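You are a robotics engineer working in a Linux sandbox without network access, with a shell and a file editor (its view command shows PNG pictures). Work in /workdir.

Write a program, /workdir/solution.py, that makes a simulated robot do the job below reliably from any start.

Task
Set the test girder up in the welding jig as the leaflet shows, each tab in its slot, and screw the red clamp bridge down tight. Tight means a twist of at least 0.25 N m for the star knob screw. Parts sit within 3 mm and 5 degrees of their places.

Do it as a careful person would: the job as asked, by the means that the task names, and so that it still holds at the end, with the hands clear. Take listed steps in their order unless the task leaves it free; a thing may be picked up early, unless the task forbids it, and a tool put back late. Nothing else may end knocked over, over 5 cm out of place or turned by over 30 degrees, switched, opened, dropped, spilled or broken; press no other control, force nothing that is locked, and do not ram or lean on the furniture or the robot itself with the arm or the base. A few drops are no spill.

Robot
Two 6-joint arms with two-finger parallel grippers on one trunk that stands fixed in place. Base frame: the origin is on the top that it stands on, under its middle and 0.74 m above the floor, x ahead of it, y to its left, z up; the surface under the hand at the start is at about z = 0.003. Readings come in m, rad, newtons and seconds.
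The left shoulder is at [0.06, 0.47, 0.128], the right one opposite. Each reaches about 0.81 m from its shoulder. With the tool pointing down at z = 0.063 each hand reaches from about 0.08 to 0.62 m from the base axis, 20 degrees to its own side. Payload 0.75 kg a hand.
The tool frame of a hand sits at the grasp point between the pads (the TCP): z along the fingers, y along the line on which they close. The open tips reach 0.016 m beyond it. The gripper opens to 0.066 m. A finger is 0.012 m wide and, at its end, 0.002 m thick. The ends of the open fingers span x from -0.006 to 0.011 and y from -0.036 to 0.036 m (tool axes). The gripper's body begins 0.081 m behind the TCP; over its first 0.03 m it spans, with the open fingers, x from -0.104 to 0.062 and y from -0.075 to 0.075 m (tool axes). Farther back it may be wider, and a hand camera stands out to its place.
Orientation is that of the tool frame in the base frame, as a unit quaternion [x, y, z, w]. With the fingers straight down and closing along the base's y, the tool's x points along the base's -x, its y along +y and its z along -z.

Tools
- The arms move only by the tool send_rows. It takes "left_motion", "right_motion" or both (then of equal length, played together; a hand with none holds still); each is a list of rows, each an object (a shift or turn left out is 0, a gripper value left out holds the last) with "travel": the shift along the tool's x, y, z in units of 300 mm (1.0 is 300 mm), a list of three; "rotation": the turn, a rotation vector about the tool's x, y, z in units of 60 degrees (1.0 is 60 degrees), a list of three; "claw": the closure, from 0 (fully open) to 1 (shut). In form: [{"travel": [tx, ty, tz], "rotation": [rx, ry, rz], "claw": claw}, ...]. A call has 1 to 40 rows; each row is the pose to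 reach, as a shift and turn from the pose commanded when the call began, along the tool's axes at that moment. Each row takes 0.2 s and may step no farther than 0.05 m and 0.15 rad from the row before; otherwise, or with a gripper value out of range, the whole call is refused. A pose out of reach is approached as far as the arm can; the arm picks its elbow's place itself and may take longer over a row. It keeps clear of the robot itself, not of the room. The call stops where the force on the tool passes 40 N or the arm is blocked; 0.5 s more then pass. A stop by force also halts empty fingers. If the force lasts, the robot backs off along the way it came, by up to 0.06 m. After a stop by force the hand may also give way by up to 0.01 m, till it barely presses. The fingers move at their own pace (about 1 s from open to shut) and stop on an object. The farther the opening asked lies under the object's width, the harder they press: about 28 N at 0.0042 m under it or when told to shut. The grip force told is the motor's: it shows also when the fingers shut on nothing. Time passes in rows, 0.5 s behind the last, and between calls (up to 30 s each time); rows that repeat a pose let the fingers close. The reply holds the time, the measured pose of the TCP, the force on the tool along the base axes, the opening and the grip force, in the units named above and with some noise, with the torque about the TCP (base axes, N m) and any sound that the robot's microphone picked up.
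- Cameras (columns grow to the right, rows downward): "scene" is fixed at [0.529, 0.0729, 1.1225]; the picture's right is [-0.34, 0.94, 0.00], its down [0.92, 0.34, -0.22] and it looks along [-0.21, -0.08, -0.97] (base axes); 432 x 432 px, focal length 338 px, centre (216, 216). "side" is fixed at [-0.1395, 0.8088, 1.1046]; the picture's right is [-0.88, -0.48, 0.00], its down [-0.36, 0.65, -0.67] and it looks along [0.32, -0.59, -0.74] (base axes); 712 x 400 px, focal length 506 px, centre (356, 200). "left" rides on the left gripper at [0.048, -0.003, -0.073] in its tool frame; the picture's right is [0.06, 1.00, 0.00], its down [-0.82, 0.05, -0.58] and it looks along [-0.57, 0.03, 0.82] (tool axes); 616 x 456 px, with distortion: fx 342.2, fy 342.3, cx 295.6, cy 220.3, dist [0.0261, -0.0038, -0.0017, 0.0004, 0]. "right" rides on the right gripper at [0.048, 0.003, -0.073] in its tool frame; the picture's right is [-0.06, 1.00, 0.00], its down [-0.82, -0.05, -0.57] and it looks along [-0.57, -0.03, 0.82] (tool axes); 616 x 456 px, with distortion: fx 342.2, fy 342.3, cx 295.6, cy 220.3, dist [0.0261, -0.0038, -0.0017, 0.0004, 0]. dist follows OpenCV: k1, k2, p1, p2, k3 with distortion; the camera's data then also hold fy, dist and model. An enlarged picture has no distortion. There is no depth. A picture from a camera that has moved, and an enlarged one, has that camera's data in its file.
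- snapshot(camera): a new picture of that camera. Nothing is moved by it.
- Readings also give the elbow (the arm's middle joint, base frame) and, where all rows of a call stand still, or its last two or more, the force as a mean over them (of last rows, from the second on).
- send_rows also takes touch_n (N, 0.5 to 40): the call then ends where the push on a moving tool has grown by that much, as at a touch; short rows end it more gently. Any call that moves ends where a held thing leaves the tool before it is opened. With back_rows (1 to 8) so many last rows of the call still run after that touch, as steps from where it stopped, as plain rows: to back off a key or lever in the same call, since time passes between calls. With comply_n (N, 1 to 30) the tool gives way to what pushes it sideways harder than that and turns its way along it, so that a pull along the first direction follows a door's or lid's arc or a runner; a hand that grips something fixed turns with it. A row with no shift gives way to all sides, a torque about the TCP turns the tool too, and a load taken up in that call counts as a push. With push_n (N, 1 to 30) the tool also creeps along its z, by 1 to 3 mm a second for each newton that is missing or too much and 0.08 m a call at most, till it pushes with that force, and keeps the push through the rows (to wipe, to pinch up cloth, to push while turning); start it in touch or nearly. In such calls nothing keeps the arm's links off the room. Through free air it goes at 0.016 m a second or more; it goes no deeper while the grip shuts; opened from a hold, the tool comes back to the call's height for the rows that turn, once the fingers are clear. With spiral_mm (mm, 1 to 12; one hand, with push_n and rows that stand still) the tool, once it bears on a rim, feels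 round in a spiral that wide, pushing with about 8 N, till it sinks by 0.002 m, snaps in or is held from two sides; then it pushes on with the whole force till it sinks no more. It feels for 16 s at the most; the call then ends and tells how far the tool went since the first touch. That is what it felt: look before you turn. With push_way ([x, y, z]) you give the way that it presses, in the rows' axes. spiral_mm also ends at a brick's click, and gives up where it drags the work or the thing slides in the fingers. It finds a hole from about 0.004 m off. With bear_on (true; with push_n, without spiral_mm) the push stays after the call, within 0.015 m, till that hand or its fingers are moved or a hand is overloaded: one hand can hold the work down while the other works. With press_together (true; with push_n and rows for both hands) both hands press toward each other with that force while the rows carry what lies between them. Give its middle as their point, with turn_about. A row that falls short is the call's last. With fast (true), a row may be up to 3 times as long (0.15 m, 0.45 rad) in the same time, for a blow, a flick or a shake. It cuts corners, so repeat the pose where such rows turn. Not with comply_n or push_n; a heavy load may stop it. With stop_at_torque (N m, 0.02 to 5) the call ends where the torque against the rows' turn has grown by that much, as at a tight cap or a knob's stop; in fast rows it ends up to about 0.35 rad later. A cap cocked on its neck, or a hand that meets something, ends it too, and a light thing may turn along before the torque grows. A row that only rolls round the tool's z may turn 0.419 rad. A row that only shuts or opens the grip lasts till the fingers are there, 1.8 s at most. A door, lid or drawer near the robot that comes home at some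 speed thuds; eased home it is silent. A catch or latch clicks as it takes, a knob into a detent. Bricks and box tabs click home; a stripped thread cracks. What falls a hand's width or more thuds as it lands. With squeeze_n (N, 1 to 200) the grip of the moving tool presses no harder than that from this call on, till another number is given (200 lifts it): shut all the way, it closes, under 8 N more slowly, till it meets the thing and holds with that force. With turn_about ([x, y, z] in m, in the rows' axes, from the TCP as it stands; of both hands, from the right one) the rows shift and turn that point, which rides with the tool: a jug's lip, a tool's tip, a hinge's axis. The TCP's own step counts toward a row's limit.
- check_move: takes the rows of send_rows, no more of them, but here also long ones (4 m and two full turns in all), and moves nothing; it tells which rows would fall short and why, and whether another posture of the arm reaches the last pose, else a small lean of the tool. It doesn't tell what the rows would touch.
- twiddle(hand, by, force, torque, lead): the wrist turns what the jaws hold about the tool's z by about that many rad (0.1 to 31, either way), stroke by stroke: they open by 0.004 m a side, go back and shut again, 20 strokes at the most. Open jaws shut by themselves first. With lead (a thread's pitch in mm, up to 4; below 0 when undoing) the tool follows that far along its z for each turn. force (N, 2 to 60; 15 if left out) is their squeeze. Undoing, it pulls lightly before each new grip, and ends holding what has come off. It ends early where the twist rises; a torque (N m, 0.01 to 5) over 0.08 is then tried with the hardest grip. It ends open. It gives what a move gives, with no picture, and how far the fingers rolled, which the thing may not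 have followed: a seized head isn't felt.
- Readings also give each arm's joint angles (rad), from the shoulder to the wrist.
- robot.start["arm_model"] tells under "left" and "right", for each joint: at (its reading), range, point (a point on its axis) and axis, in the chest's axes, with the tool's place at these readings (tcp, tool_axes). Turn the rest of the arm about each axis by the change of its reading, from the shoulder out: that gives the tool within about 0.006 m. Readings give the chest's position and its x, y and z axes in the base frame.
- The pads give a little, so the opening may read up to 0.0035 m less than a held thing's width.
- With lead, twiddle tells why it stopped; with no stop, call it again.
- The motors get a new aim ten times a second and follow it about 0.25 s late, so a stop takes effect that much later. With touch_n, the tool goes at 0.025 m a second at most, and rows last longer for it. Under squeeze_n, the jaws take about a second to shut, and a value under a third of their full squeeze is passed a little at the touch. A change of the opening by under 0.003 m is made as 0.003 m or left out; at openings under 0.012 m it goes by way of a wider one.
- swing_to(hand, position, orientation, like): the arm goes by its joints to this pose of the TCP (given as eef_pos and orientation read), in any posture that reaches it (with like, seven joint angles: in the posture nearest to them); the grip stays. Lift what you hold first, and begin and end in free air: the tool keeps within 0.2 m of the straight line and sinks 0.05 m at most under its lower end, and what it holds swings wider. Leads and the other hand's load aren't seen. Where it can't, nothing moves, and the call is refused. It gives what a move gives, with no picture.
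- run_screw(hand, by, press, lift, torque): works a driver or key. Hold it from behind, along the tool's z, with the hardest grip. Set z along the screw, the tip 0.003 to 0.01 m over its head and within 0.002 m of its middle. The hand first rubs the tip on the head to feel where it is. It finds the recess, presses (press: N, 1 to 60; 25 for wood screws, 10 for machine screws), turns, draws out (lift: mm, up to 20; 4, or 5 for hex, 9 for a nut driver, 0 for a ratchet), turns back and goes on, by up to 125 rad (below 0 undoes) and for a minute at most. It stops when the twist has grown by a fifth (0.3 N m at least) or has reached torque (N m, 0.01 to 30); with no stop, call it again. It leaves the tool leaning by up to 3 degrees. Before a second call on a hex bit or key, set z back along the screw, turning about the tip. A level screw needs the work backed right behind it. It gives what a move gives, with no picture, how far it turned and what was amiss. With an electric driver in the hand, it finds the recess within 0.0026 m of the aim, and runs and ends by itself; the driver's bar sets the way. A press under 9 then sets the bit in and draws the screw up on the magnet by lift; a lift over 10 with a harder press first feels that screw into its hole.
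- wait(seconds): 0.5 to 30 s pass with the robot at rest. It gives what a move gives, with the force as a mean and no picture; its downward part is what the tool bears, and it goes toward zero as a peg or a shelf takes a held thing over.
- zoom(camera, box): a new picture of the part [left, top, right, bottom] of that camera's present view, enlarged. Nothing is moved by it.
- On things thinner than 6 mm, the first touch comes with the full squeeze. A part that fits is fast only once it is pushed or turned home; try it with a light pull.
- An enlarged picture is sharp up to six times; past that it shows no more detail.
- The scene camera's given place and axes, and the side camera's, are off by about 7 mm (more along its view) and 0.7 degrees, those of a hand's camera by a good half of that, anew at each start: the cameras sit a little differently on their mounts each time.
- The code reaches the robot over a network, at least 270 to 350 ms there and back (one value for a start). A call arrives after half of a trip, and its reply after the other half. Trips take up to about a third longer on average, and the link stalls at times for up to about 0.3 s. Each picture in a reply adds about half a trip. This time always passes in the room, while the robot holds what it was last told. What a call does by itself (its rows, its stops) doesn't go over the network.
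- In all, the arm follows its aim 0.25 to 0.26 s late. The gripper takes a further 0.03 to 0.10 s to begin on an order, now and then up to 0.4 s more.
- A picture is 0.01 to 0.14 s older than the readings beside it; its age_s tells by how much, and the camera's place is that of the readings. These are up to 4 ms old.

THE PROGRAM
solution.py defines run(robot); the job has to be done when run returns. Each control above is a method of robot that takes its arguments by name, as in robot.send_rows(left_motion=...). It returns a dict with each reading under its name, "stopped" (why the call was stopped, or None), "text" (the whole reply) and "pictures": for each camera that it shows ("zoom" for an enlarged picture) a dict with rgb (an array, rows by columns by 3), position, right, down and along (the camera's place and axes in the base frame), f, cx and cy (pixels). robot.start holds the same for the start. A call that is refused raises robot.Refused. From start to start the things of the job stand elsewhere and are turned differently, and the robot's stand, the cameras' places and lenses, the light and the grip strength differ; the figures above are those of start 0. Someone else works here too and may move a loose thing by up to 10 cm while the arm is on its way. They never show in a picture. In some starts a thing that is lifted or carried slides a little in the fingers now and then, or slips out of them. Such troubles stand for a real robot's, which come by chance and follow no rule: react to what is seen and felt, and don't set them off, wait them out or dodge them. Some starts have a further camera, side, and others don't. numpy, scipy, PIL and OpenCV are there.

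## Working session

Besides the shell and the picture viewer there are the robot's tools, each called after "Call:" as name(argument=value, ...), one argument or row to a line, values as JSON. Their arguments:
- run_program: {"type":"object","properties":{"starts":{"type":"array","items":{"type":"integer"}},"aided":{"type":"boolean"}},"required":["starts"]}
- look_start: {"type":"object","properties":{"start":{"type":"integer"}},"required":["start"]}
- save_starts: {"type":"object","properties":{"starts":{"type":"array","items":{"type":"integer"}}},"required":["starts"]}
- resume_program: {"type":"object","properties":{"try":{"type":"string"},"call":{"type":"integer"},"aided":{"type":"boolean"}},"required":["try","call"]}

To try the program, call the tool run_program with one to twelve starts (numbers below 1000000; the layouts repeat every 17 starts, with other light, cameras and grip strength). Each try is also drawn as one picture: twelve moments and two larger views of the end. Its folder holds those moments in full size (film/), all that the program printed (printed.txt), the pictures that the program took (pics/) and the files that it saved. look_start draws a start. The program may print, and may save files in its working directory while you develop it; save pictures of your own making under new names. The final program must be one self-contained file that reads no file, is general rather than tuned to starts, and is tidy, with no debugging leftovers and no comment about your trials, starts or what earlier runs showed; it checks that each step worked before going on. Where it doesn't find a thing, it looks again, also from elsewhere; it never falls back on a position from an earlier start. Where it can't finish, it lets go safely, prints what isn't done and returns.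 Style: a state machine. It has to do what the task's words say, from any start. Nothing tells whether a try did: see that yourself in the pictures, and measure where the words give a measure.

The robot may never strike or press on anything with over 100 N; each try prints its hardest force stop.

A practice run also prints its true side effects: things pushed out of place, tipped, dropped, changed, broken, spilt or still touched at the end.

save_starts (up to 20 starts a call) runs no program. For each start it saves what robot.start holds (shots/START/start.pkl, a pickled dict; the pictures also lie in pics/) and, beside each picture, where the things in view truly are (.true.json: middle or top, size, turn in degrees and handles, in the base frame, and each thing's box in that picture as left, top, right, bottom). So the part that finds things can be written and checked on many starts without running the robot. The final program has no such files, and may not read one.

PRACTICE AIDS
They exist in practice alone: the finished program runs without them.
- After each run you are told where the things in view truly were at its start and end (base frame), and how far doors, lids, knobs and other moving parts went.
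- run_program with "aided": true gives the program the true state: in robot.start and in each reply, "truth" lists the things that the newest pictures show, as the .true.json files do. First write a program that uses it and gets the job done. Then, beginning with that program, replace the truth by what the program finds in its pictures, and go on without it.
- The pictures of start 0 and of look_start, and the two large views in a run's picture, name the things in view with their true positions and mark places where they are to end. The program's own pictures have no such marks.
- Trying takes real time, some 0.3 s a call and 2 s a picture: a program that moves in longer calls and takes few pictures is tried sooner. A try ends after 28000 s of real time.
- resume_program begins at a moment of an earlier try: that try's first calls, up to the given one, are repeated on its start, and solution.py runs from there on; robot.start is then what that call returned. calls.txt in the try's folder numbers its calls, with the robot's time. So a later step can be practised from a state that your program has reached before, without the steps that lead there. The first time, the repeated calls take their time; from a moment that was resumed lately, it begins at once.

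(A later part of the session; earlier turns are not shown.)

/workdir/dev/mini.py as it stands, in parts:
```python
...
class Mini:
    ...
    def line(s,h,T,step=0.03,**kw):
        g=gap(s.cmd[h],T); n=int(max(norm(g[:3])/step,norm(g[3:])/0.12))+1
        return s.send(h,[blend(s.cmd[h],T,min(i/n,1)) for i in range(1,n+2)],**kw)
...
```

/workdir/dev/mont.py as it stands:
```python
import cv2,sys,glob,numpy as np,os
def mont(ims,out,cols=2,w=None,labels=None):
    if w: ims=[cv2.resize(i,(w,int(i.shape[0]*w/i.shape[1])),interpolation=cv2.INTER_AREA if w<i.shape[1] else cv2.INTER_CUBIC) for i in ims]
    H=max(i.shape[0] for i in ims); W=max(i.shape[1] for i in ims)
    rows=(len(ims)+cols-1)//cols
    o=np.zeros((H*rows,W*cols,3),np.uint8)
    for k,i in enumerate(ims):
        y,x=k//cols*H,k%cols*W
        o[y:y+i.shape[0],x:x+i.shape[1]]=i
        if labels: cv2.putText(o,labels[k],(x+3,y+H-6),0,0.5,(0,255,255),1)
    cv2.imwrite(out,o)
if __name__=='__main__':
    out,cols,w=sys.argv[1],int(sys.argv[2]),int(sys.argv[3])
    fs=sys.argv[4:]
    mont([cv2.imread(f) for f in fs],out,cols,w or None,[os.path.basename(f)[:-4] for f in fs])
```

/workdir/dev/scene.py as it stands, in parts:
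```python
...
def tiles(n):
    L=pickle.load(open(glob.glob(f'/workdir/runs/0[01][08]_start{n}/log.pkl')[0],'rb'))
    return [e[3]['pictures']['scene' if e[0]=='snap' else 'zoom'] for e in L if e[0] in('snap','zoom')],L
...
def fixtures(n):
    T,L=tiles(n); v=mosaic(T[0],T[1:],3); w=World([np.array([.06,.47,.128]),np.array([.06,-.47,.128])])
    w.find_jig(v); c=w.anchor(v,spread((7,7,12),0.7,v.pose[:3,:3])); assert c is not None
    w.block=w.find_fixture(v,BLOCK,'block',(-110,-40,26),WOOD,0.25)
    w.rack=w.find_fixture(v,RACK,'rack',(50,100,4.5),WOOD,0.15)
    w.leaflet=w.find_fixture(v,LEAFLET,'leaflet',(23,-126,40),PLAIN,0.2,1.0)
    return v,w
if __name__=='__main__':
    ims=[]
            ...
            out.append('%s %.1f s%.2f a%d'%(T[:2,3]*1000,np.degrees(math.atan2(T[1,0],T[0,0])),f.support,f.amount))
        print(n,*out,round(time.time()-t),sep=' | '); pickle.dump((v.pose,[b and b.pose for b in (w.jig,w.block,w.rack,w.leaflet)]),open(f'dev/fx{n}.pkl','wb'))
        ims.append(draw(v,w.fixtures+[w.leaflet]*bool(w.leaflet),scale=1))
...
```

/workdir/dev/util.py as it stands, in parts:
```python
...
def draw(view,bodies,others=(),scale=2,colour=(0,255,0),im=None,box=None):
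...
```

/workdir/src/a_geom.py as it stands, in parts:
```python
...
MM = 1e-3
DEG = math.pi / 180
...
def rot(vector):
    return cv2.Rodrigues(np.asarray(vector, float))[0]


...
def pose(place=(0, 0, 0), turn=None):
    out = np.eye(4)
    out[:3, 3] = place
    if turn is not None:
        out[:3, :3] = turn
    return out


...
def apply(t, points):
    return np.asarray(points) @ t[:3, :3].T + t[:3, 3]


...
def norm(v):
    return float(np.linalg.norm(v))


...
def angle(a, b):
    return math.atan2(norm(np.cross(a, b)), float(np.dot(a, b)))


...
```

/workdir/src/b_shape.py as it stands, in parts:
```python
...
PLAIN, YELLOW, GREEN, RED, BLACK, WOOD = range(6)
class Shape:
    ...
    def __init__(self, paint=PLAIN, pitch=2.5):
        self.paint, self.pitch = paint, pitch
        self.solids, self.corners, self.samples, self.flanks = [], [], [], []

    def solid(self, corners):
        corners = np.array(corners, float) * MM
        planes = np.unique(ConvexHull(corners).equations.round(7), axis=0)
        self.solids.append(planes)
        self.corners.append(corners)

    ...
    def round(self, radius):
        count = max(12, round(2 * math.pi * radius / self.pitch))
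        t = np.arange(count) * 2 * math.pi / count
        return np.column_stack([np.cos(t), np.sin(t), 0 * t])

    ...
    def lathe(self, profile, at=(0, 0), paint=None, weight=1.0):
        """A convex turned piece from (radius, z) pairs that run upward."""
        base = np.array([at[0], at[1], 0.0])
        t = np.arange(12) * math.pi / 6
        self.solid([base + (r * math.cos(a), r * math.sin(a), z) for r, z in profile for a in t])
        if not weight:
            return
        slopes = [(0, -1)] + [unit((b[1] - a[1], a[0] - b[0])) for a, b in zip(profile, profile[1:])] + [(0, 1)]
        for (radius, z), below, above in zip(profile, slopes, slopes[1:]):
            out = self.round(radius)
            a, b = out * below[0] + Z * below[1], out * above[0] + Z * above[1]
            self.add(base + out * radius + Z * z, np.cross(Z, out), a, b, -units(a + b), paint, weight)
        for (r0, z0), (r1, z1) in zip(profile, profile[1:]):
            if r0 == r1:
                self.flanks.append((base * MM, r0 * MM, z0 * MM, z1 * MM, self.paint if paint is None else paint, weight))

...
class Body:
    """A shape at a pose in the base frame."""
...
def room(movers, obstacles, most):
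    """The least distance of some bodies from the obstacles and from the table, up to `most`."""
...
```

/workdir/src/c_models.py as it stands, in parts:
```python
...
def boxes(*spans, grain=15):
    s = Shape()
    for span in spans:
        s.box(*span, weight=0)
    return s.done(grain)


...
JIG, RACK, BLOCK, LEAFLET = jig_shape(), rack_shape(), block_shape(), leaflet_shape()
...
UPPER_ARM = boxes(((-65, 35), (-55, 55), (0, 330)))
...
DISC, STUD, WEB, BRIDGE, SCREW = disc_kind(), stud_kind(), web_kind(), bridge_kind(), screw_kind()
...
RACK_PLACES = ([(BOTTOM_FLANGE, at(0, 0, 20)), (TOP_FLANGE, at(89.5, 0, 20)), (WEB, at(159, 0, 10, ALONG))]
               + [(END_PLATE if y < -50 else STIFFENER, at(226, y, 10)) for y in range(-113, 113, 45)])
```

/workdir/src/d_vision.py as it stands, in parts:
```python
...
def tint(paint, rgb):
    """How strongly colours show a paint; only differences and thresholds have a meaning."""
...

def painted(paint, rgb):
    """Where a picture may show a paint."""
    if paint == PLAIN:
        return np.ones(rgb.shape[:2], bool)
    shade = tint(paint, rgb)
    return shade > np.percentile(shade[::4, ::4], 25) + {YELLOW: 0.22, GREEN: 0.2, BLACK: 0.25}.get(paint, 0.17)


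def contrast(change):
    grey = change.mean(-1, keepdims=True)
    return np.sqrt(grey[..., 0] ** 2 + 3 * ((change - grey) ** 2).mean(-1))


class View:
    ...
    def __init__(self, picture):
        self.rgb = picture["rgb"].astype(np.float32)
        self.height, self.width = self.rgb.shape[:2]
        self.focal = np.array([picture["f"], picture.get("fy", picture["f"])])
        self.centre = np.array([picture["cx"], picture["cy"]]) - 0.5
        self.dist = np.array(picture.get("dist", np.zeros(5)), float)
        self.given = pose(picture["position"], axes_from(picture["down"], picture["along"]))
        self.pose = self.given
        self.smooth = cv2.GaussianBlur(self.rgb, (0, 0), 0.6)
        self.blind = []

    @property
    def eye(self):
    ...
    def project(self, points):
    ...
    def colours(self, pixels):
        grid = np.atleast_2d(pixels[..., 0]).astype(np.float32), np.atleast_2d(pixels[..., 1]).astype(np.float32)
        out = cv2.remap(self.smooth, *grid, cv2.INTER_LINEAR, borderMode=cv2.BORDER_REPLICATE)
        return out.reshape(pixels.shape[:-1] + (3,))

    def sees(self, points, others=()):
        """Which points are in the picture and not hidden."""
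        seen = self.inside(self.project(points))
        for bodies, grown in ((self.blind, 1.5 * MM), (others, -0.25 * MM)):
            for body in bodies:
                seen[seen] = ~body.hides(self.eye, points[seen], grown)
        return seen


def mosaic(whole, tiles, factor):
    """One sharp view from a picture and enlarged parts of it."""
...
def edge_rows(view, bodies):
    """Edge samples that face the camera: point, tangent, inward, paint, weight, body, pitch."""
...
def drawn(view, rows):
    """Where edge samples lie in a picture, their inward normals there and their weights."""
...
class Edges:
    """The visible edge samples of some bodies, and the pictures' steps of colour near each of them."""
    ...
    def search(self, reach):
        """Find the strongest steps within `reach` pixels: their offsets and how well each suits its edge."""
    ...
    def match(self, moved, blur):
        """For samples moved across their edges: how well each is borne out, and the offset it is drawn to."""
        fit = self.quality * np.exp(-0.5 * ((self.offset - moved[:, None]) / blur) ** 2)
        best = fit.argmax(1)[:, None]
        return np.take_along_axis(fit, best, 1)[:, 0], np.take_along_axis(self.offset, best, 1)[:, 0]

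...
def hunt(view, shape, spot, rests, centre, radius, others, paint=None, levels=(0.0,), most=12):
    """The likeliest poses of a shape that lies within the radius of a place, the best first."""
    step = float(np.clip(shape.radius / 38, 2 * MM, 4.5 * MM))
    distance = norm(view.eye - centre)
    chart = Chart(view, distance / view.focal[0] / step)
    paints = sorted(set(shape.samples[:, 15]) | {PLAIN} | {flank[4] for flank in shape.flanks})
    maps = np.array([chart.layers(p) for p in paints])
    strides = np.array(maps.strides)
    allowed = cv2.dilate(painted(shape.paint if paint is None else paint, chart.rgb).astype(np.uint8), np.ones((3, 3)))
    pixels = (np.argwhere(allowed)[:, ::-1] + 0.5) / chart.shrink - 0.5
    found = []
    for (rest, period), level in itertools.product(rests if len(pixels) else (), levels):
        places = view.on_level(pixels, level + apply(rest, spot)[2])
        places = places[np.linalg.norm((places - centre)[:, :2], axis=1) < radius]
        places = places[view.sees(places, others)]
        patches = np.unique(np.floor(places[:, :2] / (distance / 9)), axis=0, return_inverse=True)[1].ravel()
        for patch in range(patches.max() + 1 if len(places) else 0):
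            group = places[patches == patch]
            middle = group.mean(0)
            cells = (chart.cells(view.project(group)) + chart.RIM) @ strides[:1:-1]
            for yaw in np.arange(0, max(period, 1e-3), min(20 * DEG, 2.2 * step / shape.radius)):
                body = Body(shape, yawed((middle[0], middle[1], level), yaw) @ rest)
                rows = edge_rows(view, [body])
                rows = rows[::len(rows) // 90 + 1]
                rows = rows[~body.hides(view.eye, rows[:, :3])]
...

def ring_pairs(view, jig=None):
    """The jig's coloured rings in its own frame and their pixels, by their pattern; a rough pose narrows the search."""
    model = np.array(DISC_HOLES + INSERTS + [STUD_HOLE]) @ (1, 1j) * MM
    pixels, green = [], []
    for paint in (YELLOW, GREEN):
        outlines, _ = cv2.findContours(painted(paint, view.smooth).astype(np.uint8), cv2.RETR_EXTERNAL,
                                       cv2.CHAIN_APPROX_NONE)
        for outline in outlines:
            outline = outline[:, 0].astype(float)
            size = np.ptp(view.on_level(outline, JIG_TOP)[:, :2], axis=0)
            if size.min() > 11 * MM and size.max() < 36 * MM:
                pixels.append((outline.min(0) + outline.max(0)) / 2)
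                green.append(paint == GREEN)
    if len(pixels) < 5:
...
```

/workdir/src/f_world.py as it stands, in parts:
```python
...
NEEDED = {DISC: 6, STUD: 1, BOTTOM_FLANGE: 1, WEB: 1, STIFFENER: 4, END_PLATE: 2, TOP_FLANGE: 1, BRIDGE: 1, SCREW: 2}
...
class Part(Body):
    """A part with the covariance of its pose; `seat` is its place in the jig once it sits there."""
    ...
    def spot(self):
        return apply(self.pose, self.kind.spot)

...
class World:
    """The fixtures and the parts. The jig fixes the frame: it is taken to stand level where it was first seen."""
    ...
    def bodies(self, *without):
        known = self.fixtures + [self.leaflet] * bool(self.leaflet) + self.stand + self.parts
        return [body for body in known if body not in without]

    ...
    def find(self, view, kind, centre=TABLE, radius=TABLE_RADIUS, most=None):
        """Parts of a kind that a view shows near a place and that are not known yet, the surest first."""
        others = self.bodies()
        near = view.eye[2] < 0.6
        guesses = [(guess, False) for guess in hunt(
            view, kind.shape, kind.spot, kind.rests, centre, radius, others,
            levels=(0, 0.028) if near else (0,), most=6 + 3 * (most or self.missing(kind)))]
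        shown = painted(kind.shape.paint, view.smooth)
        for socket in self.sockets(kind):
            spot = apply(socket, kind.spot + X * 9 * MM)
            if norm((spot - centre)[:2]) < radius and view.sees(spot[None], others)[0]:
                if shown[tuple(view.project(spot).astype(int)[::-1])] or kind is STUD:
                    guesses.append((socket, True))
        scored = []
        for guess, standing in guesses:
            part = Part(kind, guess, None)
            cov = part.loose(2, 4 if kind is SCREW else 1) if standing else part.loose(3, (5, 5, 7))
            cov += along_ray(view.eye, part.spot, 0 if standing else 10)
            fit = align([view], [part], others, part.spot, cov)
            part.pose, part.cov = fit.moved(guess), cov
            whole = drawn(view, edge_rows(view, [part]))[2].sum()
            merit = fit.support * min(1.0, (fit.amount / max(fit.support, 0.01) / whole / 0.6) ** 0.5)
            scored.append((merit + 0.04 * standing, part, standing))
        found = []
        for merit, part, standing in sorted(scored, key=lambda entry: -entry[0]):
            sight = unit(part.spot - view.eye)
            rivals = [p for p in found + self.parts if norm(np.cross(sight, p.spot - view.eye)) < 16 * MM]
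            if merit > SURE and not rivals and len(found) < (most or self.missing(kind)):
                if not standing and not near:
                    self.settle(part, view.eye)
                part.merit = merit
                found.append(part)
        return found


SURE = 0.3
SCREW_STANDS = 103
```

```bash
cd /workdir; python - <<'E'
s=open('src/d_vision.py').read()
s=s.replace("""        patches = np.unique(np.floor(places[:, :2] / (distance / 9)), axis=0, return_inverse=True)[1].ravel()
""","""        side = distance * min(1 / 9, 3 * step / np.ptp(shape.hull @ rest[2, :3]))
        patches = np.unique(np.floor(places[:, :2] / side), axis=0, return_inverse=True)[1].ravel()
""")
open('src/d_vision.py','w').write(s)
s=open('dev/scene.py').read()
s=s.replace("(23,-126,40),PLAIN,0.2,1.0)","(9,-90,16),BLACK,0.3,1.0)")
open('dev/scene.py','w').write(s)
E
(python dev/scene.py 17 18 19 20 21 22 23 24 > dev/o1.txt 2>&1 &  python dev/scene.py 25 26 27 28 29 30 31 32 > dev/o2.txt 2>&1; wait); cat dev/o1.txt dev/o2.txt | cut -d'|' -f1,5,6
cat > dev/parts.py <<'E'
from scene import *
def load(n):
    T,L=tiles(n); v=mosaic(T[0],T[1:],3); w=World([np.array([.06,.47,.128]),np.array([.06,-.47,.128])])
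    v.pose,F=pickle.load(open(f'dev/fx{n}.pkl','rb'))
    w.jig,w.block,w.rack,w.leaflet=[Body(s,f) if f is not None else None for s,f in zip((JIG,BLOCK,RACK,LEAFLET),F)]
    w.parts=[Part(k,w.rack.pose@T,None) for k,T in RACK_PLACES]
    return v,w
if __name__=='__main__':
  for n in map(int,sys.argv[1:]):
    v,w=load(n); print(n)
    for k in (BRIDGE,DISC,STUD,SCREW):
        t=time.time(); F=w.find(v,k,most=NEEDED[k]+2)
        print('  ',k.name[:9],round(time.time()-t),' '.join('%.2f(%d,%d,%d t%d)'%(p.merit,*(p.spot*1000),np.degrees(angle(p.pose[:3,2],Z))) for p in F))
        w.parts+=F[:NEEDED[k]]
    pickle.dump([(p.name,p.pose) for p in w.parts],open(f'dev/pt{n}.pkl','wb'))
E
(python dev/parts.py 17 18 19 20 21 22 23 24 > dev/o1.txt 2>&1 &  python dev/parts.py 25 26 27 28 29 30 31 32 > dev/o2.txt 2>&1; wait); cat dev/o1.txt dev/o2.txt
```

```text
17 | [532.58 -25.75] -0.8 s0.61 a246 | 8
18 | [518.91 214.36] -1.1 s0.62 a231 | 11
19 | [518.51  10.02] -0.3 s0.58 a229 | 10
20 | [503.72 -48.52] 2.2 s0.60 a271 | 8
21 | [ 462.6  -178.23] 6.0 s0.59 a251 | 12
22 | [535.69  95.88] 3.6 s0.60 a249 | 8
23 | [516.73  59.81] 2.6 s0.57 a241 | 9
24 | [515.84  26.43] 2.2 s0.61 a263 | 6
25 | [527.69  91.77] 0.4 s0.61 a269 | 6
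26 | [507.75  55.02] -0.3 s0.60 a251 | 7
27 | [517.37 162.86] -3.3 s0.62 a266 | 9
28 | [531.73 114.79] -4.6 s0.65 a286 | 8
29 | [495.47 109.54] 2.4 s0.62 a273 | 7
30 | [528.96 156.95] -4.5 s0.58 a256 | 8
31 | [502.43  29.78] 2.0 s0.62 a233 | 12
32 | [497.69 180.68] 0.8 s0.62 a254 | 8
17
   clamp bri 3 0.71(248,-269,78 t0) 0.42(186,373,25 t102) 0.40(251,-240,85 t0)
   stop disc 2 0.78(87,-139,27 t6) 0.78(585,-314,27 t0) 0.76(592,-380,27 t0) 0.75(458,-94,27 t0) 0.75(308,-494,27 t0) 0.72(220,-431,27 t0)
   brass stu 2 0.64(456,-247,80 t0) 0.63(212,-80,81 t12) 0.60(261,-128,81 t13)
   star knob 7 0.60(185,280,22 t81) 0.59(258,-602,22 t80) 0.59(186,233,20 t82) 0.58(184,384,22 t80)
18
   clamp bri 4 0.62(384,-286,78 t0) 0.41(193,437,28 t94) 0.39(412,-289,81 t10)
   stop disc 3 0.79(139,79,27 t4) 0.77(116,-156,27 t3) 0.76(105,-246,27 t5) 0.73(176,-253,10 t167) 0.70(409,278,27 t0) 0.66(206,-324,27 t2)
   brass stu 3 0.62(314,234,82 t11) 0.61(454,-76,80 t0) 0.61(314,92,82 t8)
   star knob 8 0.58(513,140,19 t83) 0.58(374,469,29 t85) 0.57(194,424,25 t84) 0.55(374,533,29 t83)
19
   clamp bri 4 0.77(152,-306,80 t8) 0.49(155,-335,79 t8) 0.45(149,-269,79 t8)
   stop disc 3 0.74(69,-162,9 t171) 0.73(108,-49,11 t166) 0.67(551,-250,27 t0) 0.67(329,-450,27 t9) 0.67(446,43,27 t0) 0.64(463,-48,27 t0)
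   brass stu 2 0.61(464,-210,80 t0) 0.56(227,-49,82 t9) 0.53(275,-97,82 t9)
   star knob 7 0.57(225,-612,19 t84) 0.52(272,-283,41 t83) 0.51(272,-361,41 t82) 0.48(203,433,29 t83)
20
   clamp bri 4 0.72(121,-344,13 t89) 0.40(194,298,26 t85) 0.34(112,-245,19 t98)
   stop disc 2 0.76(34,-155,27 t7) 0.76(170,-96,27 t11) 0.76(467,-462,27 t0) 0.75(438,-79,27 t0) 0.74(417,111,27 t0) 0.73(350,-161,27 t0) 0.36(375,411,29 t64) 0.35(373,303,31 t64)
   brass stu 2 0.66(450,-223,79 t0) 0.62(208,-47,81 t15) 0.62(256,-96,81 t17)
   star knob 5 0.64(506,-228,19 t86) 0.61(189,283,23 t81) 0.60(191,311,19 t83) 0.60(191,414,21 t81)
21
   clamp bri 5 0.68(26,-213,79 t0) 0.40(-1,-221,79 t0) 0.40(54,-205,82 t3)
   stop disc 3 0.70(576,-466,27 t0) 0.68(500,-491,27 t0) 0.67(277,-668,27 t0) 0.62(357,-64,27 t0) 0.60(272,-308,35 t88) 0.60(375,-323,27 t1) 0.41(139,119,38 t78) 0.30(158,311,21 t50)
   brass stu 3 0.61(166,-218,82 t6) 0.60(166,-75,82 t10) 0.60(214,-266,82 t8)
   star knob 6 0.64(79,-649,24 t80) 0.64(208,-577,25 t79) 0.64(111,-632,19 t82) 0.62(174,-596,22 t80)
22
   clamp bri 4 0.69(176,-129,78 t0) 0.40(148,-126,80 t1) 0.39(266,500,82 t7)
   stop disc 2 0.73(475,-90,11 t164) 0.73(477,79,27 t6) 0.70(349,-455,27 t0) 0.68(121,-264,11 t165) 0.67(649,-180,27 t0) 0.61(243,-332,27 t1)
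   brass stu 2 0.77(232,135,63 t2) 0.72(281,184,64 t1) 0.71(330,136,63 t0)
   star knob 5 0.62(432,-99,24 t80) 0.53(412,-415,19 t85) 0.53(385,-148,40 t81) 0.52(482,-143,57 t81)
23
   clamp bri 4 0.75(148,-283,78 t0) 0.55(150,-280,9 t177) 0.50(133,-306,83 t4)
   stop disc 2 0.81(411,8,27 t0) 0.79(390,172,27 t3) 0.73(545,-215,27 t6) 0.71(68,-86,10 t167) 0.67(462,-440,27 t0) 0.67(352,-452,27 t0) 0.30(531,-97,21 t88)
   brass stu 2 0.81(320,-20,64 t2) 0.72(271,-68,63 t0) 0.71(321,125,63 t0)
   star knob 5 0.60(505,-268,19 t82) 0.52(440,-154,61 t82) 0.51(467,-154,60 t82) 0.49(292,-157,41 t82)
24
   clamp bri 3 0.72(115,-322,78 t0) 0.37(144,-329,79 t1) 0.36(87,-313,79 t1)
   stop disc 2 0.72(223,-459,27 t0) 0.71(627,-263,27 t0) 0.70(418,-5,11 t163) 0.68(91,-204,27 t0) 0.68(557,-285,27 t1) 0.66(388,-76,27 t0)
   brass stu 2 0.64(278,190,82 t5) 0.64(326,142,82 t7) 0.62(230,142,82 t7)
   star knob 4 0.57(235,-322,20 t82) 0.51(180,-229,19 t82) 0.51(379,-147,35 t82) 0.48(434,-141,49 t82)
25
   clamp bri 4 0.73(177,-296,79 t0) 0.42(205,-277,105 t1) 0.38(412,337,31 t89)
   stop disc 4 0.83(384,161,27 t6) 0.77(297,-196,33 t0) 0.74(476,-9,27 t0) 0.72(151,-168,27 t0) 0.72(84,-67,27 t0) 0.65(221,-53,21 t52) 0.41(260,494,23 t90) 0.37(260,447,23 t90)
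   brass stu 3 0.70(278,258,63 t0) 0.69(277,19,81 t13) 0.69(326,212,82 t6)
   star knob 4 0.60(359,-354,25 t79) 0.51(523,-207,19 t82) 0.50(125,-323,22 t81) 0.50(378,-76,37 t82)
26
   clamp bri 4 0.74(33,-186,80 t5) 0.47(189,295,25 t100) 0.43(42,-158,79 t5)
   stop disc 3 0.77(171,-141,27 t6) 0.75(136,-25,27 t6) 0.75(167,-220,27 t5) 0.74(161,-306,27 t5) 0.71(464,-498,27 t0) 0.68(241,-504,27 t8) 0.65(190,290,23 t102) 0.61(190,316,21 t102)
   brass stu 3 0.63(452,-252,80 t0) 0.63(214,-84,82 t8) 0.63(263,-132,82 t10)
   star knob 4 0.67(379,-179,19 t82) 0.65(207,-589,21 t81) 0.61(110,-642,19 t82) 0.55(187,252,26 t81)
27
   clamp bri 4 0.73(294,-356,78 t0) 0.32(323,-351,80 t2) 0.31(274,602,79 t0)
   stop disc 3 0.73(152,-250,27 t0) 0.71(120,-37,27 t0) 0.71(260,-24,27 t0) 0.70(369,-18,27 t0) 0.65(228,-168,21 t53) 0.35(519,16,21 t96)
   brass stu 2 0.70(323,245,82 t8) 0.70(276,293,82 t8) 0.69(228,245,82 t12)
   star knob 5 0.60(439,-321,19 t83) 0.51(472,-117,61 t83) 0.45(578,-86,27 t78) 0.43(231,-391,22 t81)
28
   clamp bri 3 0.76(112,-188,88 t12) 0.49(209,432,19 t169) 0.46(143,-186,81 t9)
   stop disc 3 0.77(440,-425,27 t0) 0.77(548,-389,27 t0) 0.76(548,-249,27 t0) 0.74(148,-320,27 t0) 0.74(224,-301,27 t0) 0.64(383,-107,21 t89) 0.46(200,324,34 t76) 0.35(289,262,22 t79)
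   brass stu 2 0.64(468,-188,80 t0) 0.59(272,178,81 t15) 0.59(273,-62,81 t15)
   star knob 5 0.60(201,406,21 t81) 0.58(199,326,29 t83) 0.58(202,279,19 t84) 0.56(202,446,19 t83)
29
   clamp bri 4 0.66(131,-263,78 t0) 0.41(149,-241,92 t12) 0.38(307,284,28 t90)
   stop disc 3 0.76(439,80,27 t7) 0.75(518,-220,27 t0) 0.74(621,-327,27 t1) 0.74(144,-47,27 t0) 0.73(242,-386,27 t0) 0.73(130,-160,27 t0) 0.41(239,376,21 t92) 0.41(239,440,21 t91)
   brass stu 2 0.68(309,159,82 t7) 0.68(213,158,82 t7) 0.68(263,-33,81 t15)
   star knob 3 0.57(409,-385,25 t79) 0.52(333,-104,19 t82) 0.47(507,43,19 t84) 0.46(313,-358,41 t82)
30
   clamp bri 3 0.71(512,-401,78 t0) 0.36(541,-399,80 t1) 0.36(487,-402,78 t0)
   stop disc 2 0.71(283,-470,27 t0) 0.71(607,-268,27 t0) 0.70(421,80,11 t163) 0.69(152,-234,27 t0) 0.67(443,-119,27 t1) 0.65(140,-126,27 t0)
   brass stu 2 0.64(290,195,82 t8) 0.64(339,147,82 t10) 0.61(243,146,82 t10)
   star knob 5 0.54(221,-152,19 t83) 0.52(436,-137,45 t83) 0.47(326,-130,19 t87) 0.45(187,-293,19 t84)
31
   clamp bri 6 0.72(192,-122,87 t10) 0.47(176,329,25 t100) 0.45(208,-142,103 t8)
   stop disc 4 0.72(495,-449,27 t0) 0.70(497,-277,27 t0) 0.70(629,-255,27 t0) 0.67(374,-52,27 t0) 0.67(399,107,27 t0) 0.64(198,-456,27 t0) 0.64(177,339,21 t102) 0.60(174,428,35 t102)
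   brass stu 3 0.63(248,-91,82 t9) 0.63(200,98,82 t9) 0.61(200,-43,82 t7)
   star knob 8 0.61(129,-250,19 t83) 0.54(174,289,26 t81) 0.53(357,335,29 t85) 0.53(175,319,21 t85)
32
   clamp bri 3 0.72(73,-276,80 t6) 0.48(71,-305,80 t7) 0.46(74,-247,79 t7)
   stop disc 2 0.78(98,-74,27 t4) 0.72(574,-148,27 t0) 0.68(352,-303,27 t1) 0.66(403,231,27 t0) 0.63(436,56,27 t0)
   brass stu 2 0.64(435,-92,80 t0) 0.63(199,75,82 t7) 0.62(247,27,82 t7)
   star knob 5 0.62(497,-3,19 t85) 0.56(354,400,29 t85) 0.54(173,410,25 t85) 0.52(243,-169,45 t78)
```

```bash
cd /workdir; cat > dev/t26.py <<'E'
from parts import *
for n in range(17,33):
    v,w=load(n); P=pickle.load(open(f'dev/pt{n}.pkl','rb'))
    d=[T for nm,T in P if nm=='stop disc'][0]; b=[T for nm,T in P if nm=='clamp bridge'][0]
    a=np.arange(20)*.314; ring=np.c_[np.cos(a)*13,np.sin(a)*13,a*0+14]*MM
    cd=np.median(v.colours(v.project(apply(d,ring))),0); cb=np.median(v.colours(v.project(apply(b,np.c_[np.linspace(-40,40,20),a*0,a*0+82]*MM))),0)
    g=np.random.default_rng(0).uniform((-180,-180,26),(-45,30,26),(200,3))*MM; cw=v.colours(v.project(apply(w.block.pose,g)))
    g=np.random.default_rng(0).uniform((50,-300,0),(180,300,0),(200,3))*MM; ct=np.median(v.colours(v.project(g)),0)
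    cj=np.median(v.colours(v.project(apply(w.jig.pose,np.c_[a*0+25,np.linspace(-150,150,20),a*0]*MM))),0)
    print(n,'table',ct.round(),'jig',cj.round(),'disc',cd.round(),'Y %.2f wood Y %.2f %.2f R %.2f bridge R %.2f'%(tint(YELLOW,cd),*np.percentile(tint(YELLOW,cw),[50,95]),np.median(tint(RED,cw)),tint(RED,cb)),'tableY %.2f p25 Y %.2f R %.2f'%(tint(YELLOW,ct),np.percentile(tint(YELLOW,v.smooth[::4,::4]),25),np.percentile(tint(RED,v.smooth[::4,::4]),25)))
E
python dev/t26.py
```

```text
17 table [162. 158. 154.] jig [65. 62. 62.] disc [207. 170.  70.] Y 0.44 wood Y 0.22 0.24 R 0.17 bridge R 0.48 tableY 0.02 p25 Y 0.02 R 0.02
18 table [132. 131. 120.] jig [56. 54. 51.] disc [181. 150.  55.] Y 0.47 wood Y 0.26 0.27 R 0.16 bridge R 0.52 tableY 0.08 p25 Y 0.07 R 0.00
19 table [166. 159. 142.] jig [68. 64. 59.] disc [224. 180.  65.] Y 0.47 wood Y 0.27 0.28 R 0.18 bridge R 0.38 tableY 0.09 p25 Y 0.09 R 0.03
20 table [137. 132. 127.] jig [52. 50. 49.] disc [187. 149.  57.] Y 0.45 wood Y 0.23 0.24 R 0.18 bridge R 0.47 tableY 0.03 p25 Y 0.03 R 0.02
21 table [117. 119. 111.] jig [50. 50. 49.] disc [159. 133.  33.] Y 0.55 wood Y 0.24 0.26 R 0.15 bridge R 0.35 tableY 0.04 p25 Y 0.03 R -0.02
22 table [147. 145. 134.] jig [72. 69. 65.] disc [201. 162.  56.] Y 0.48 wood Y 0.25 0.26 R 0.17 bridge R 0.42 tableY 0.07 p25 Y 0.06 R 0.02
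23 table [130. 127. 116.] jig [62. 61. 56.] disc [184. 150.  56.] Y 0.46 wood Y 0.26 0.27 R 0.17 bridge R 0.51 tableY 0.07 p25 Y 0.07 R 0.01
24 table [155. 143. 129.] jig [73. 66. 60.] disc [202. 159.  44.] Y 0.52 wood Y 0.25 0.27 R 0.21 bridge R 0.61 tableY 0.08 p25 Y 0.07 R 0.06
25 table [103. 110. 107.] jig [48. 50. 51.] disc [152. 133.  50.] Y 0.48 wood Y 0.23 0.34 R 0.12 bridge R 0.53 tableY -0.03 p25 Y -0.04 R -0.05
26 table [133. 139. 139.] jig [53. 55. 57.] disc [178. 152.  64.] Y 0.45 wood Y 0.22 0.23 R 0.13 bridge R 0.31 tableY -0.04 p25 Y -0.05 R -0.05
27 table [105. 100.  94.] jig [50. 46. 44.] disc [157. 121.  29.] Y 0.52 wood Y 0.23 0.24 R 0.19 bridge R 0.61 tableY 0.05 p25 Y 0.05 R 0.04
28 table [187. 188. 178.] jig [74. 73. 70.] disc [241. 201.  57.] Y 0.55 wood Y 0.25 0.27 R 0.15 bridge R 0.43 tableY 0.05 p25 Y 0.04 R -0.01
29 table [109. 113. 110.] jig [53. 54. 56.] disc [169. 144.  56.] Y 0.47 wood Y 0.22 0.23 R 0.13 bridge R 0.54 tableY -0.01 p25 Y -0.03 R -0.04
30 table [140. 134. 118.] jig [64. 59. 53.] disc [197. 154.  35.] Y 0.55 wood Y 0.27 0.28 R 0.18 bridge R 0.61 tableY 0.10 p25 Y 0.09 R 0.03
31 table [120. 128. 127.] jig [48. 50. 51.] disc [165. 142.  40.] Y 0.55 wood Y 0.23 0.24 R 0.11 bridge R 0.38 tableY -0.04 p25 Y -0.05 R -0.05
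32 table [156. 154. 146.] jig [67. 65. 63.] disc [207. 170.  69.] Y 0.44 wood Y 0.24 0.25 R 0.17 bridge R 0.40 tableY 0.04 p25 Y 0.03 R 0.01
```

```bash
cd /workdir; python - <<'E'
s=open('src/d_vision.py').read()
a=s.index('def painted'); b=s.index('def contrast')
s=s[:a]+s[b:]
s=s.replace('''        self.blind = []

''','''        self.dark = np.percentile(tint(BLACK, self.smooth[::4, ::4]), 25) + 0.3
        self.blind = []

''',1)
s=s.replace('''    def sees(self, points, others=()):''','''    def shows(self, paint, rgb):
        """Which of these colours of the picture may be the paint."""
        return tint(paint, rgb) > {PLAIN: -np.inf, YELLOW: 0.33, GREEN: 0.15, BLACK: self.dark}.get(paint, 0.245)

    def sees(self, points, others=()):''')
s=s.replace("painted(shape.paint if paint is None else paint, chart.rgb)","view.shows(shape.paint if paint is None else paint, chart.rgb)")
s=s.replace("painted(paint, view.smooth)","view.shows(paint, view.smooth)")
s=s.replace('''def ring_pairs(''','''def explained(view, bodies):
    """A mask of the pixels on the edges of known bodies."""
    mask = np.zeros((view.height, view.width), np.uint8)
    edges = Edges([view], [body for body in bodies if len(body.shape.samples)], [])
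    for pixel, normal, weight in zip(edges.pixels, edges.normal, np.linalg.norm(edges.pull, axis=1)):
        along = normal[::-1] * (1, -1) * weight * 2 * MM
        cv2.line(mask, np.rint(pixel - along).astype(int), np.rint(pixel + along).astype(int), 1, 4)
    return mask > 0


def credit(view, body, others, taken):
    """How well a view bears a body out, from 0 to 1, by its colour and by edges that are not taken by others."""
    edges = Edges([view], [body], others)
    if len(edges.points) < 8:
        return 0.0
    edges.search(3)
    borne = edges.match(np.zeros(len(edges.points)), 1.2)[0]
    weight = edges.weight * np.where(taken[tuple(np.rint(edges.pixels).astype(int).T[::-1])], 0.1, 1)
    whole = drawn(view, edge_rows(view, [body]))[2].sum()
    merit = weight @ borne / max(weight.sum(), 0.45 * whole)
    filling = apply(body.pose, body.shape.filling)
    colours = view.colours(view.project(filling[view.sees(filling, others)]))
    if body.shape.paint != PLAIN:
        merit *= min(1.0, view.shows(body.shape.paint, colours).mean() / 0.6) if colours.size else 0
    return merit


def ring_pairs(''')
open('src/d_vision.py','w').write(s)
s=open('src/b_shape.py').read()
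s=s.replace("self.solids, self.corners, self.samples, self.flanks = [], [], [], []","self.solids, self.corners, self.samples, self.flanks, self.filling = [], [], [], [], []")
s=s.replace('''    def solid(self, corners):
        corners = np.array(corners, float) * MM
''','''    def solid(self, corners, paint=None):
        corners = np.array(corners, float) * MM
        if paint is None:
            self.filling += [corners.mean(0) + (corner - corners.mean(0)) * k for corner in corners for k in (0.4, 0.7)]
''')
s=s.replace("self.solid([base + (r * math.cos(a), r * math.sin(a), z) for r, z in profile for a in t])","self.solid([base + (r * math.cos(a), r * math.sin(a), z) for r, z in profile for a in t], paint)")
open('src/b_shape.py','w').write(s)
s=open('src/f_world.py').read()
s=s.replace("        shown = painted(kind.shape.paint, view.smooth)\n","        taken = explained(view, others)\n")
s=s.replace('''            spot = apply(socket, kind.spot + X * 9 * MM)
            if norm((spot - centre)[:2]) < radius and view.sees(spot[None], others)[0]:
                if shown[tuple(view.project(spot).astype(int)[::-1])] or kind is STUD:
                    guesses.append((socket, True))
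''','''            colours = view.colours(view.project(apply(socket, kind.shape.filling)))
            if norm((socket[:3, 3] - centre)[:2]) < radius and view.shows(kind.shape.paint, colours).mean() > 0.35:
                guesses.append((socket, True))
''')
s=s.replace('''            whole = drawn(view, edge_rows(view, [part]))[2].sum()
            merit = fit.support * min(1.0, (fit.amount / max(fit.support, 0.01) / whole / 0.6) ** 0.5)
            scored.append((merit + 0.04 * standing, part, standing))
''','''            scored.append((credit(view, part, others, taken) + 0.04 * standing, part, standing))
''')
s=s.replace("if merit > SURE and not rivals and","if merit > SURE and not rivals and room([part], found, 0) > -4 * MM and")
s=s.replace("SURE = 0.3","SURE = 0.15")
open('src/f_world.py','w').write(s)
s=open('dev/parts.py').read()
s=s.replace("    pickle.dump([(p.name","    cv2.imwrite(f'dev/im{n}.png',draw(v,w.parts[9:],scale=1))\n    pickle.dump([(p.name")
s=s.replace("    w.parts=[Part","    v.blind=[Body(s,pose([.06,y,.128],rot(Z*np.sign(y)*62*DEG)@rot(Y*a))@pose([0,0,0])) for y in(-.47,.47) for s,a in((UPPER_ARM,-.1),)]+[Body(boxes(((0,420),(-70,70),(0,400))),pose([.06,y,.128],rot(Z*np.sign(y)*62*DEG))) for y in (-.47,.47)]\n    w.parts=[Part")
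open('dev/parts.py','w').write(s)
E
sed -i 's/room(\[part\], found, 0) > -4 \* MM/all(part.distance(p, 0) > -4 * MM for p in found)/' src/f_world.py
(python dev/parts.py 17 18 19 20 21 22 23 24 > dev/o1.txt 2>&1 &  python dev/parts.py 25 26 27 28 29 30 31 32 > dev/o2.txt 2>&1; wait); cat dev/o1.txt dev/o2.txt | sed -E 's/\(-?[0-9]+,-?[0-9]+,/(/g' | paste - - - - - | sed 's/  */ /g'
```

```text
17	 clamp bri 2 0.72(78 t0) 0.33(29 t178)	 stop disc 3 0.78(27 t6) 0.78(27 t0) 0.76(27 t0) 0.75(27 t0) 0.74(27 t0) 0.72(27 t0)	 brass stu 2 0.63(80 t0)	 star knob 6 0.48(42 t82) 0.31(42 t81) 0.26(19 t83) 0.26(23 t80)
18	 clamp bri 2 0.63(78 t0) 0.20(40 t83)	 stop disc 3 0.79(27 t4) 0.78(27 t3) 0.76(27 t5) 0.74(10 t166) 0.70(27 t0) 0.67(27 t2) 0.22(21 t97)	 brass stu 2 0.61(80 t0)	 star knob 7 0.56(19 t84) 0.28(23 t80) 0.26(19 t84)
19	 clamp bri 2 0.76(80 t8)	 stop disc 3 0.73(9 t171) 0.73(11 t166) 0.70(11 t163) 0.67(27 t0) 0.67(27 t0) 0.64(27 t0)	 brass stu 3 0.60(80 t0)	 star knob 8 0.43(19 t87) 0.20(19 t82)
20	 clamp bri 2 0.72(13 t89)	 stop disc 4 0.76(27 t7) 0.76(27 t11) 0.76(27 t0) 0.76(27 t0) 0.74(27 t0) 0.73(27 t0)	 brass stu 2 0.63(79 t0)	 star knob 6 0.49(19 t83) 0.29(22 t81) 0.26(19 t82) 0.24(41 t82)
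21	 clamp bri 3 0.68(79 t0)	 stop disc 3 0.70(27 t0) 0.68(27 t0) 0.62(27 t0) 0.59(27 t1) 0.50(21 t90)	 brass stu 2 0.58(79 t0)	 star knob 6 0.55(19 t84) 0.48(22 t81) 0.37(22 t81) 0.17(19 t82)
22	 clamp bri 2 0.69(78 t0)	 stop disc 4 0.73(11 t164) 0.73(27 t6) 0.71(27 t0) 0.68(11 t165) 0.67(27 t0) 0.61(27 t1) 0.15(52 t0)	 brass stu 2 0.64(79 t0)	 star knob 4 0.63(24 t80) 0.53(19 t85) 0.31(20 t81) 0.27(19 t82)
23	 clamp bri 2 0.75(78 t0)	 stop disc 4 0.79(27 t3) 0.74(7 t177) 0.73(27 t6) 0.69(10 t168) 0.67(27 t0) 0.67(27 t0)	 brass stu 3 0.46(80 t0)	 star knob 4 0.60(19 t82) 0.30(122 t0) 0.28(22 t81)
24	 clamp bri 2 0.72(78 t0) 0.29(8 t177)	 stop disc 2 0.72(27 t0) 0.71(27 t0) 0.70(11 t163) 0.68(27 t1) 0.68(27 t0) 0.68(27 t0)	 brass stu 1 0.62(79 t0)	 star knob 3 0.57(20 t82) 0.50(19 t82) 0.39(20 t82) 0.38(19 t82)
25	 clamp bri 2 0.73(79 t0) 0.29(33 t177) 0.26(14 t88)	 stop disc 3 0.82(27 t6) 0.76(33 t0) 0.74(27 t0) 0.72(27 t0) 0.71(27 t0) 0.67(21 t52) 0.16(53 t0)	 brass stu 2 0.62(79 t0)	 star knob 3 0.64(25 t79) 0.52(19 t82) 0.37(19 t82)
26	 clamp bri 2 0.72(80 t5)	 stop disc 3 0.78(27 t6) 0.75(27 t5) 0.75(27 t5) 0.74(27 t5) 0.71(27 t0) 0.70(11 t163) 0.15(54 t0)	 brass stu 2 0.63(80 t0)	 star knob 5 0.69(19 t82) 0.25(22 t81) 0.25(19 t82) 0.23(21 t81)
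27	 clamp bri 2 0.72(78 t0) 0.24(10 t176)	 stop disc 3 0.73(27 t0) 0.71(27 t0) 0.70(27 t0) 0.69(27 t0) 0.66(21 t53) 0.31(21 t54)	 brass stu 2 0.59(79 t0)	 star knob 6 0.61(19 t83) 0.51(28 t78) 0.35(19 t82) 0.35(19 t84)
28	 clamp bri 2 0.72(88 t12)	 stop disc 3 0.78(27 t0) 0.77(27 t0) 0.76(27 t0) 0.75(27 t0) 0.74(27 t0) 0.65(21 t89)	 brass stu 2 0.63(80 t0)	 star knob 6 0.26(21 t85) 0.23(20 t82) 0.21(21 t84) 0.18(20 t82)
29	 clamp bri 2 0.66(78 t0) 0.28(38 t72)	 stop disc 2 0.76(27 t7) 0.75(27 t0) 0.74(27 t1) 0.74(27 t0) 0.73(27 t0) 0.73(27 t0) 0.16(54 t0)	 brass stu 2 0.65(79 t0)	 star knob 4 0.58(25 t79) 0.53(19 t82) 0.26(19 t84)
30	 clamp bri 2 0.71(78 t0) 0.28(10 t176)	 stop disc 3 0.71(27 t0) 0.71(27 t0) 0.70(27 t0) 0.69(11 t163) 0.65(27 t1) 0.64(27 t0)	 brass stu 2 0.58(79 t0)	 star knob 5 0.50(19 t83) 0.46(19 t85) 0.29(19 t82)
31	 clamp bri 3 0.72(87 t10)	 stop disc 3 0.74(27 t0) 0.72(27 t0) 0.71(27 t0) 0.68(27 t0) 0.67(27 t0) 0.64(27 t0)	 brass stu 3 0.59(80 t0)	 star knob 8 0.61(19 t83) 0.40(19 t87) 0.34(19 t84) 0.33(19 t82)
32	 clamp bri 2 0.72(80 t6)	 stop disc 3 0.78(27 t4) 0.72(27 t0) 0.69(27 t1) 0.66(27 t0) 0.63(27 t0) 0.17(54 t0) 0.15(21 t86)	 brass stu 2 	 star knob 5 0.59(19 t84) 0.32(19 t84) 0.21(19 t82)
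```

```bash
cd /workdir; cat > dev/t27.py <<'E'
from parts import *
KIND={k.name:k for k in NEEDED}
ims=[]
for n in map(int,sys.argv[2:]):
    v,w=load(n); w.parts=[Part(KIND[nm],T,None) for nm,T in pickle.load(open(f'dev/pt{n}.pkl','rb')) if 'screw' not in nm]
    F=w.find(v,SCREW,most=4)
    for i in range(4):
        if i>=len(F): ims.append(np.zeros((10,10,3),np.uint8)); continue
        p=F[i]; im=draw(v,[p],w.bodies(),scale=2); c=(v.project(p.middle)*2).astype(int); im=np.pad(im,((200,200),(200,200),(0,0)))[c[1]+50:c[1]+350,c[0]+50:c[0]+350].copy()
        ims.append(cv2.putText(im,'%d %.2f'%(n,p.merit),(5,20),0,.6,(0,0,255),2))
mont(ims,sys.argv[1],4)
E
(python dev/t27.py dev/a.png 17 18 19 20 & python dev/t27.py dev/b.png 23 26 28 32; wait); python dev/mont.py dev/a.png 2 900 dev/a.png dev/b.png
```

```text
(no output)
```

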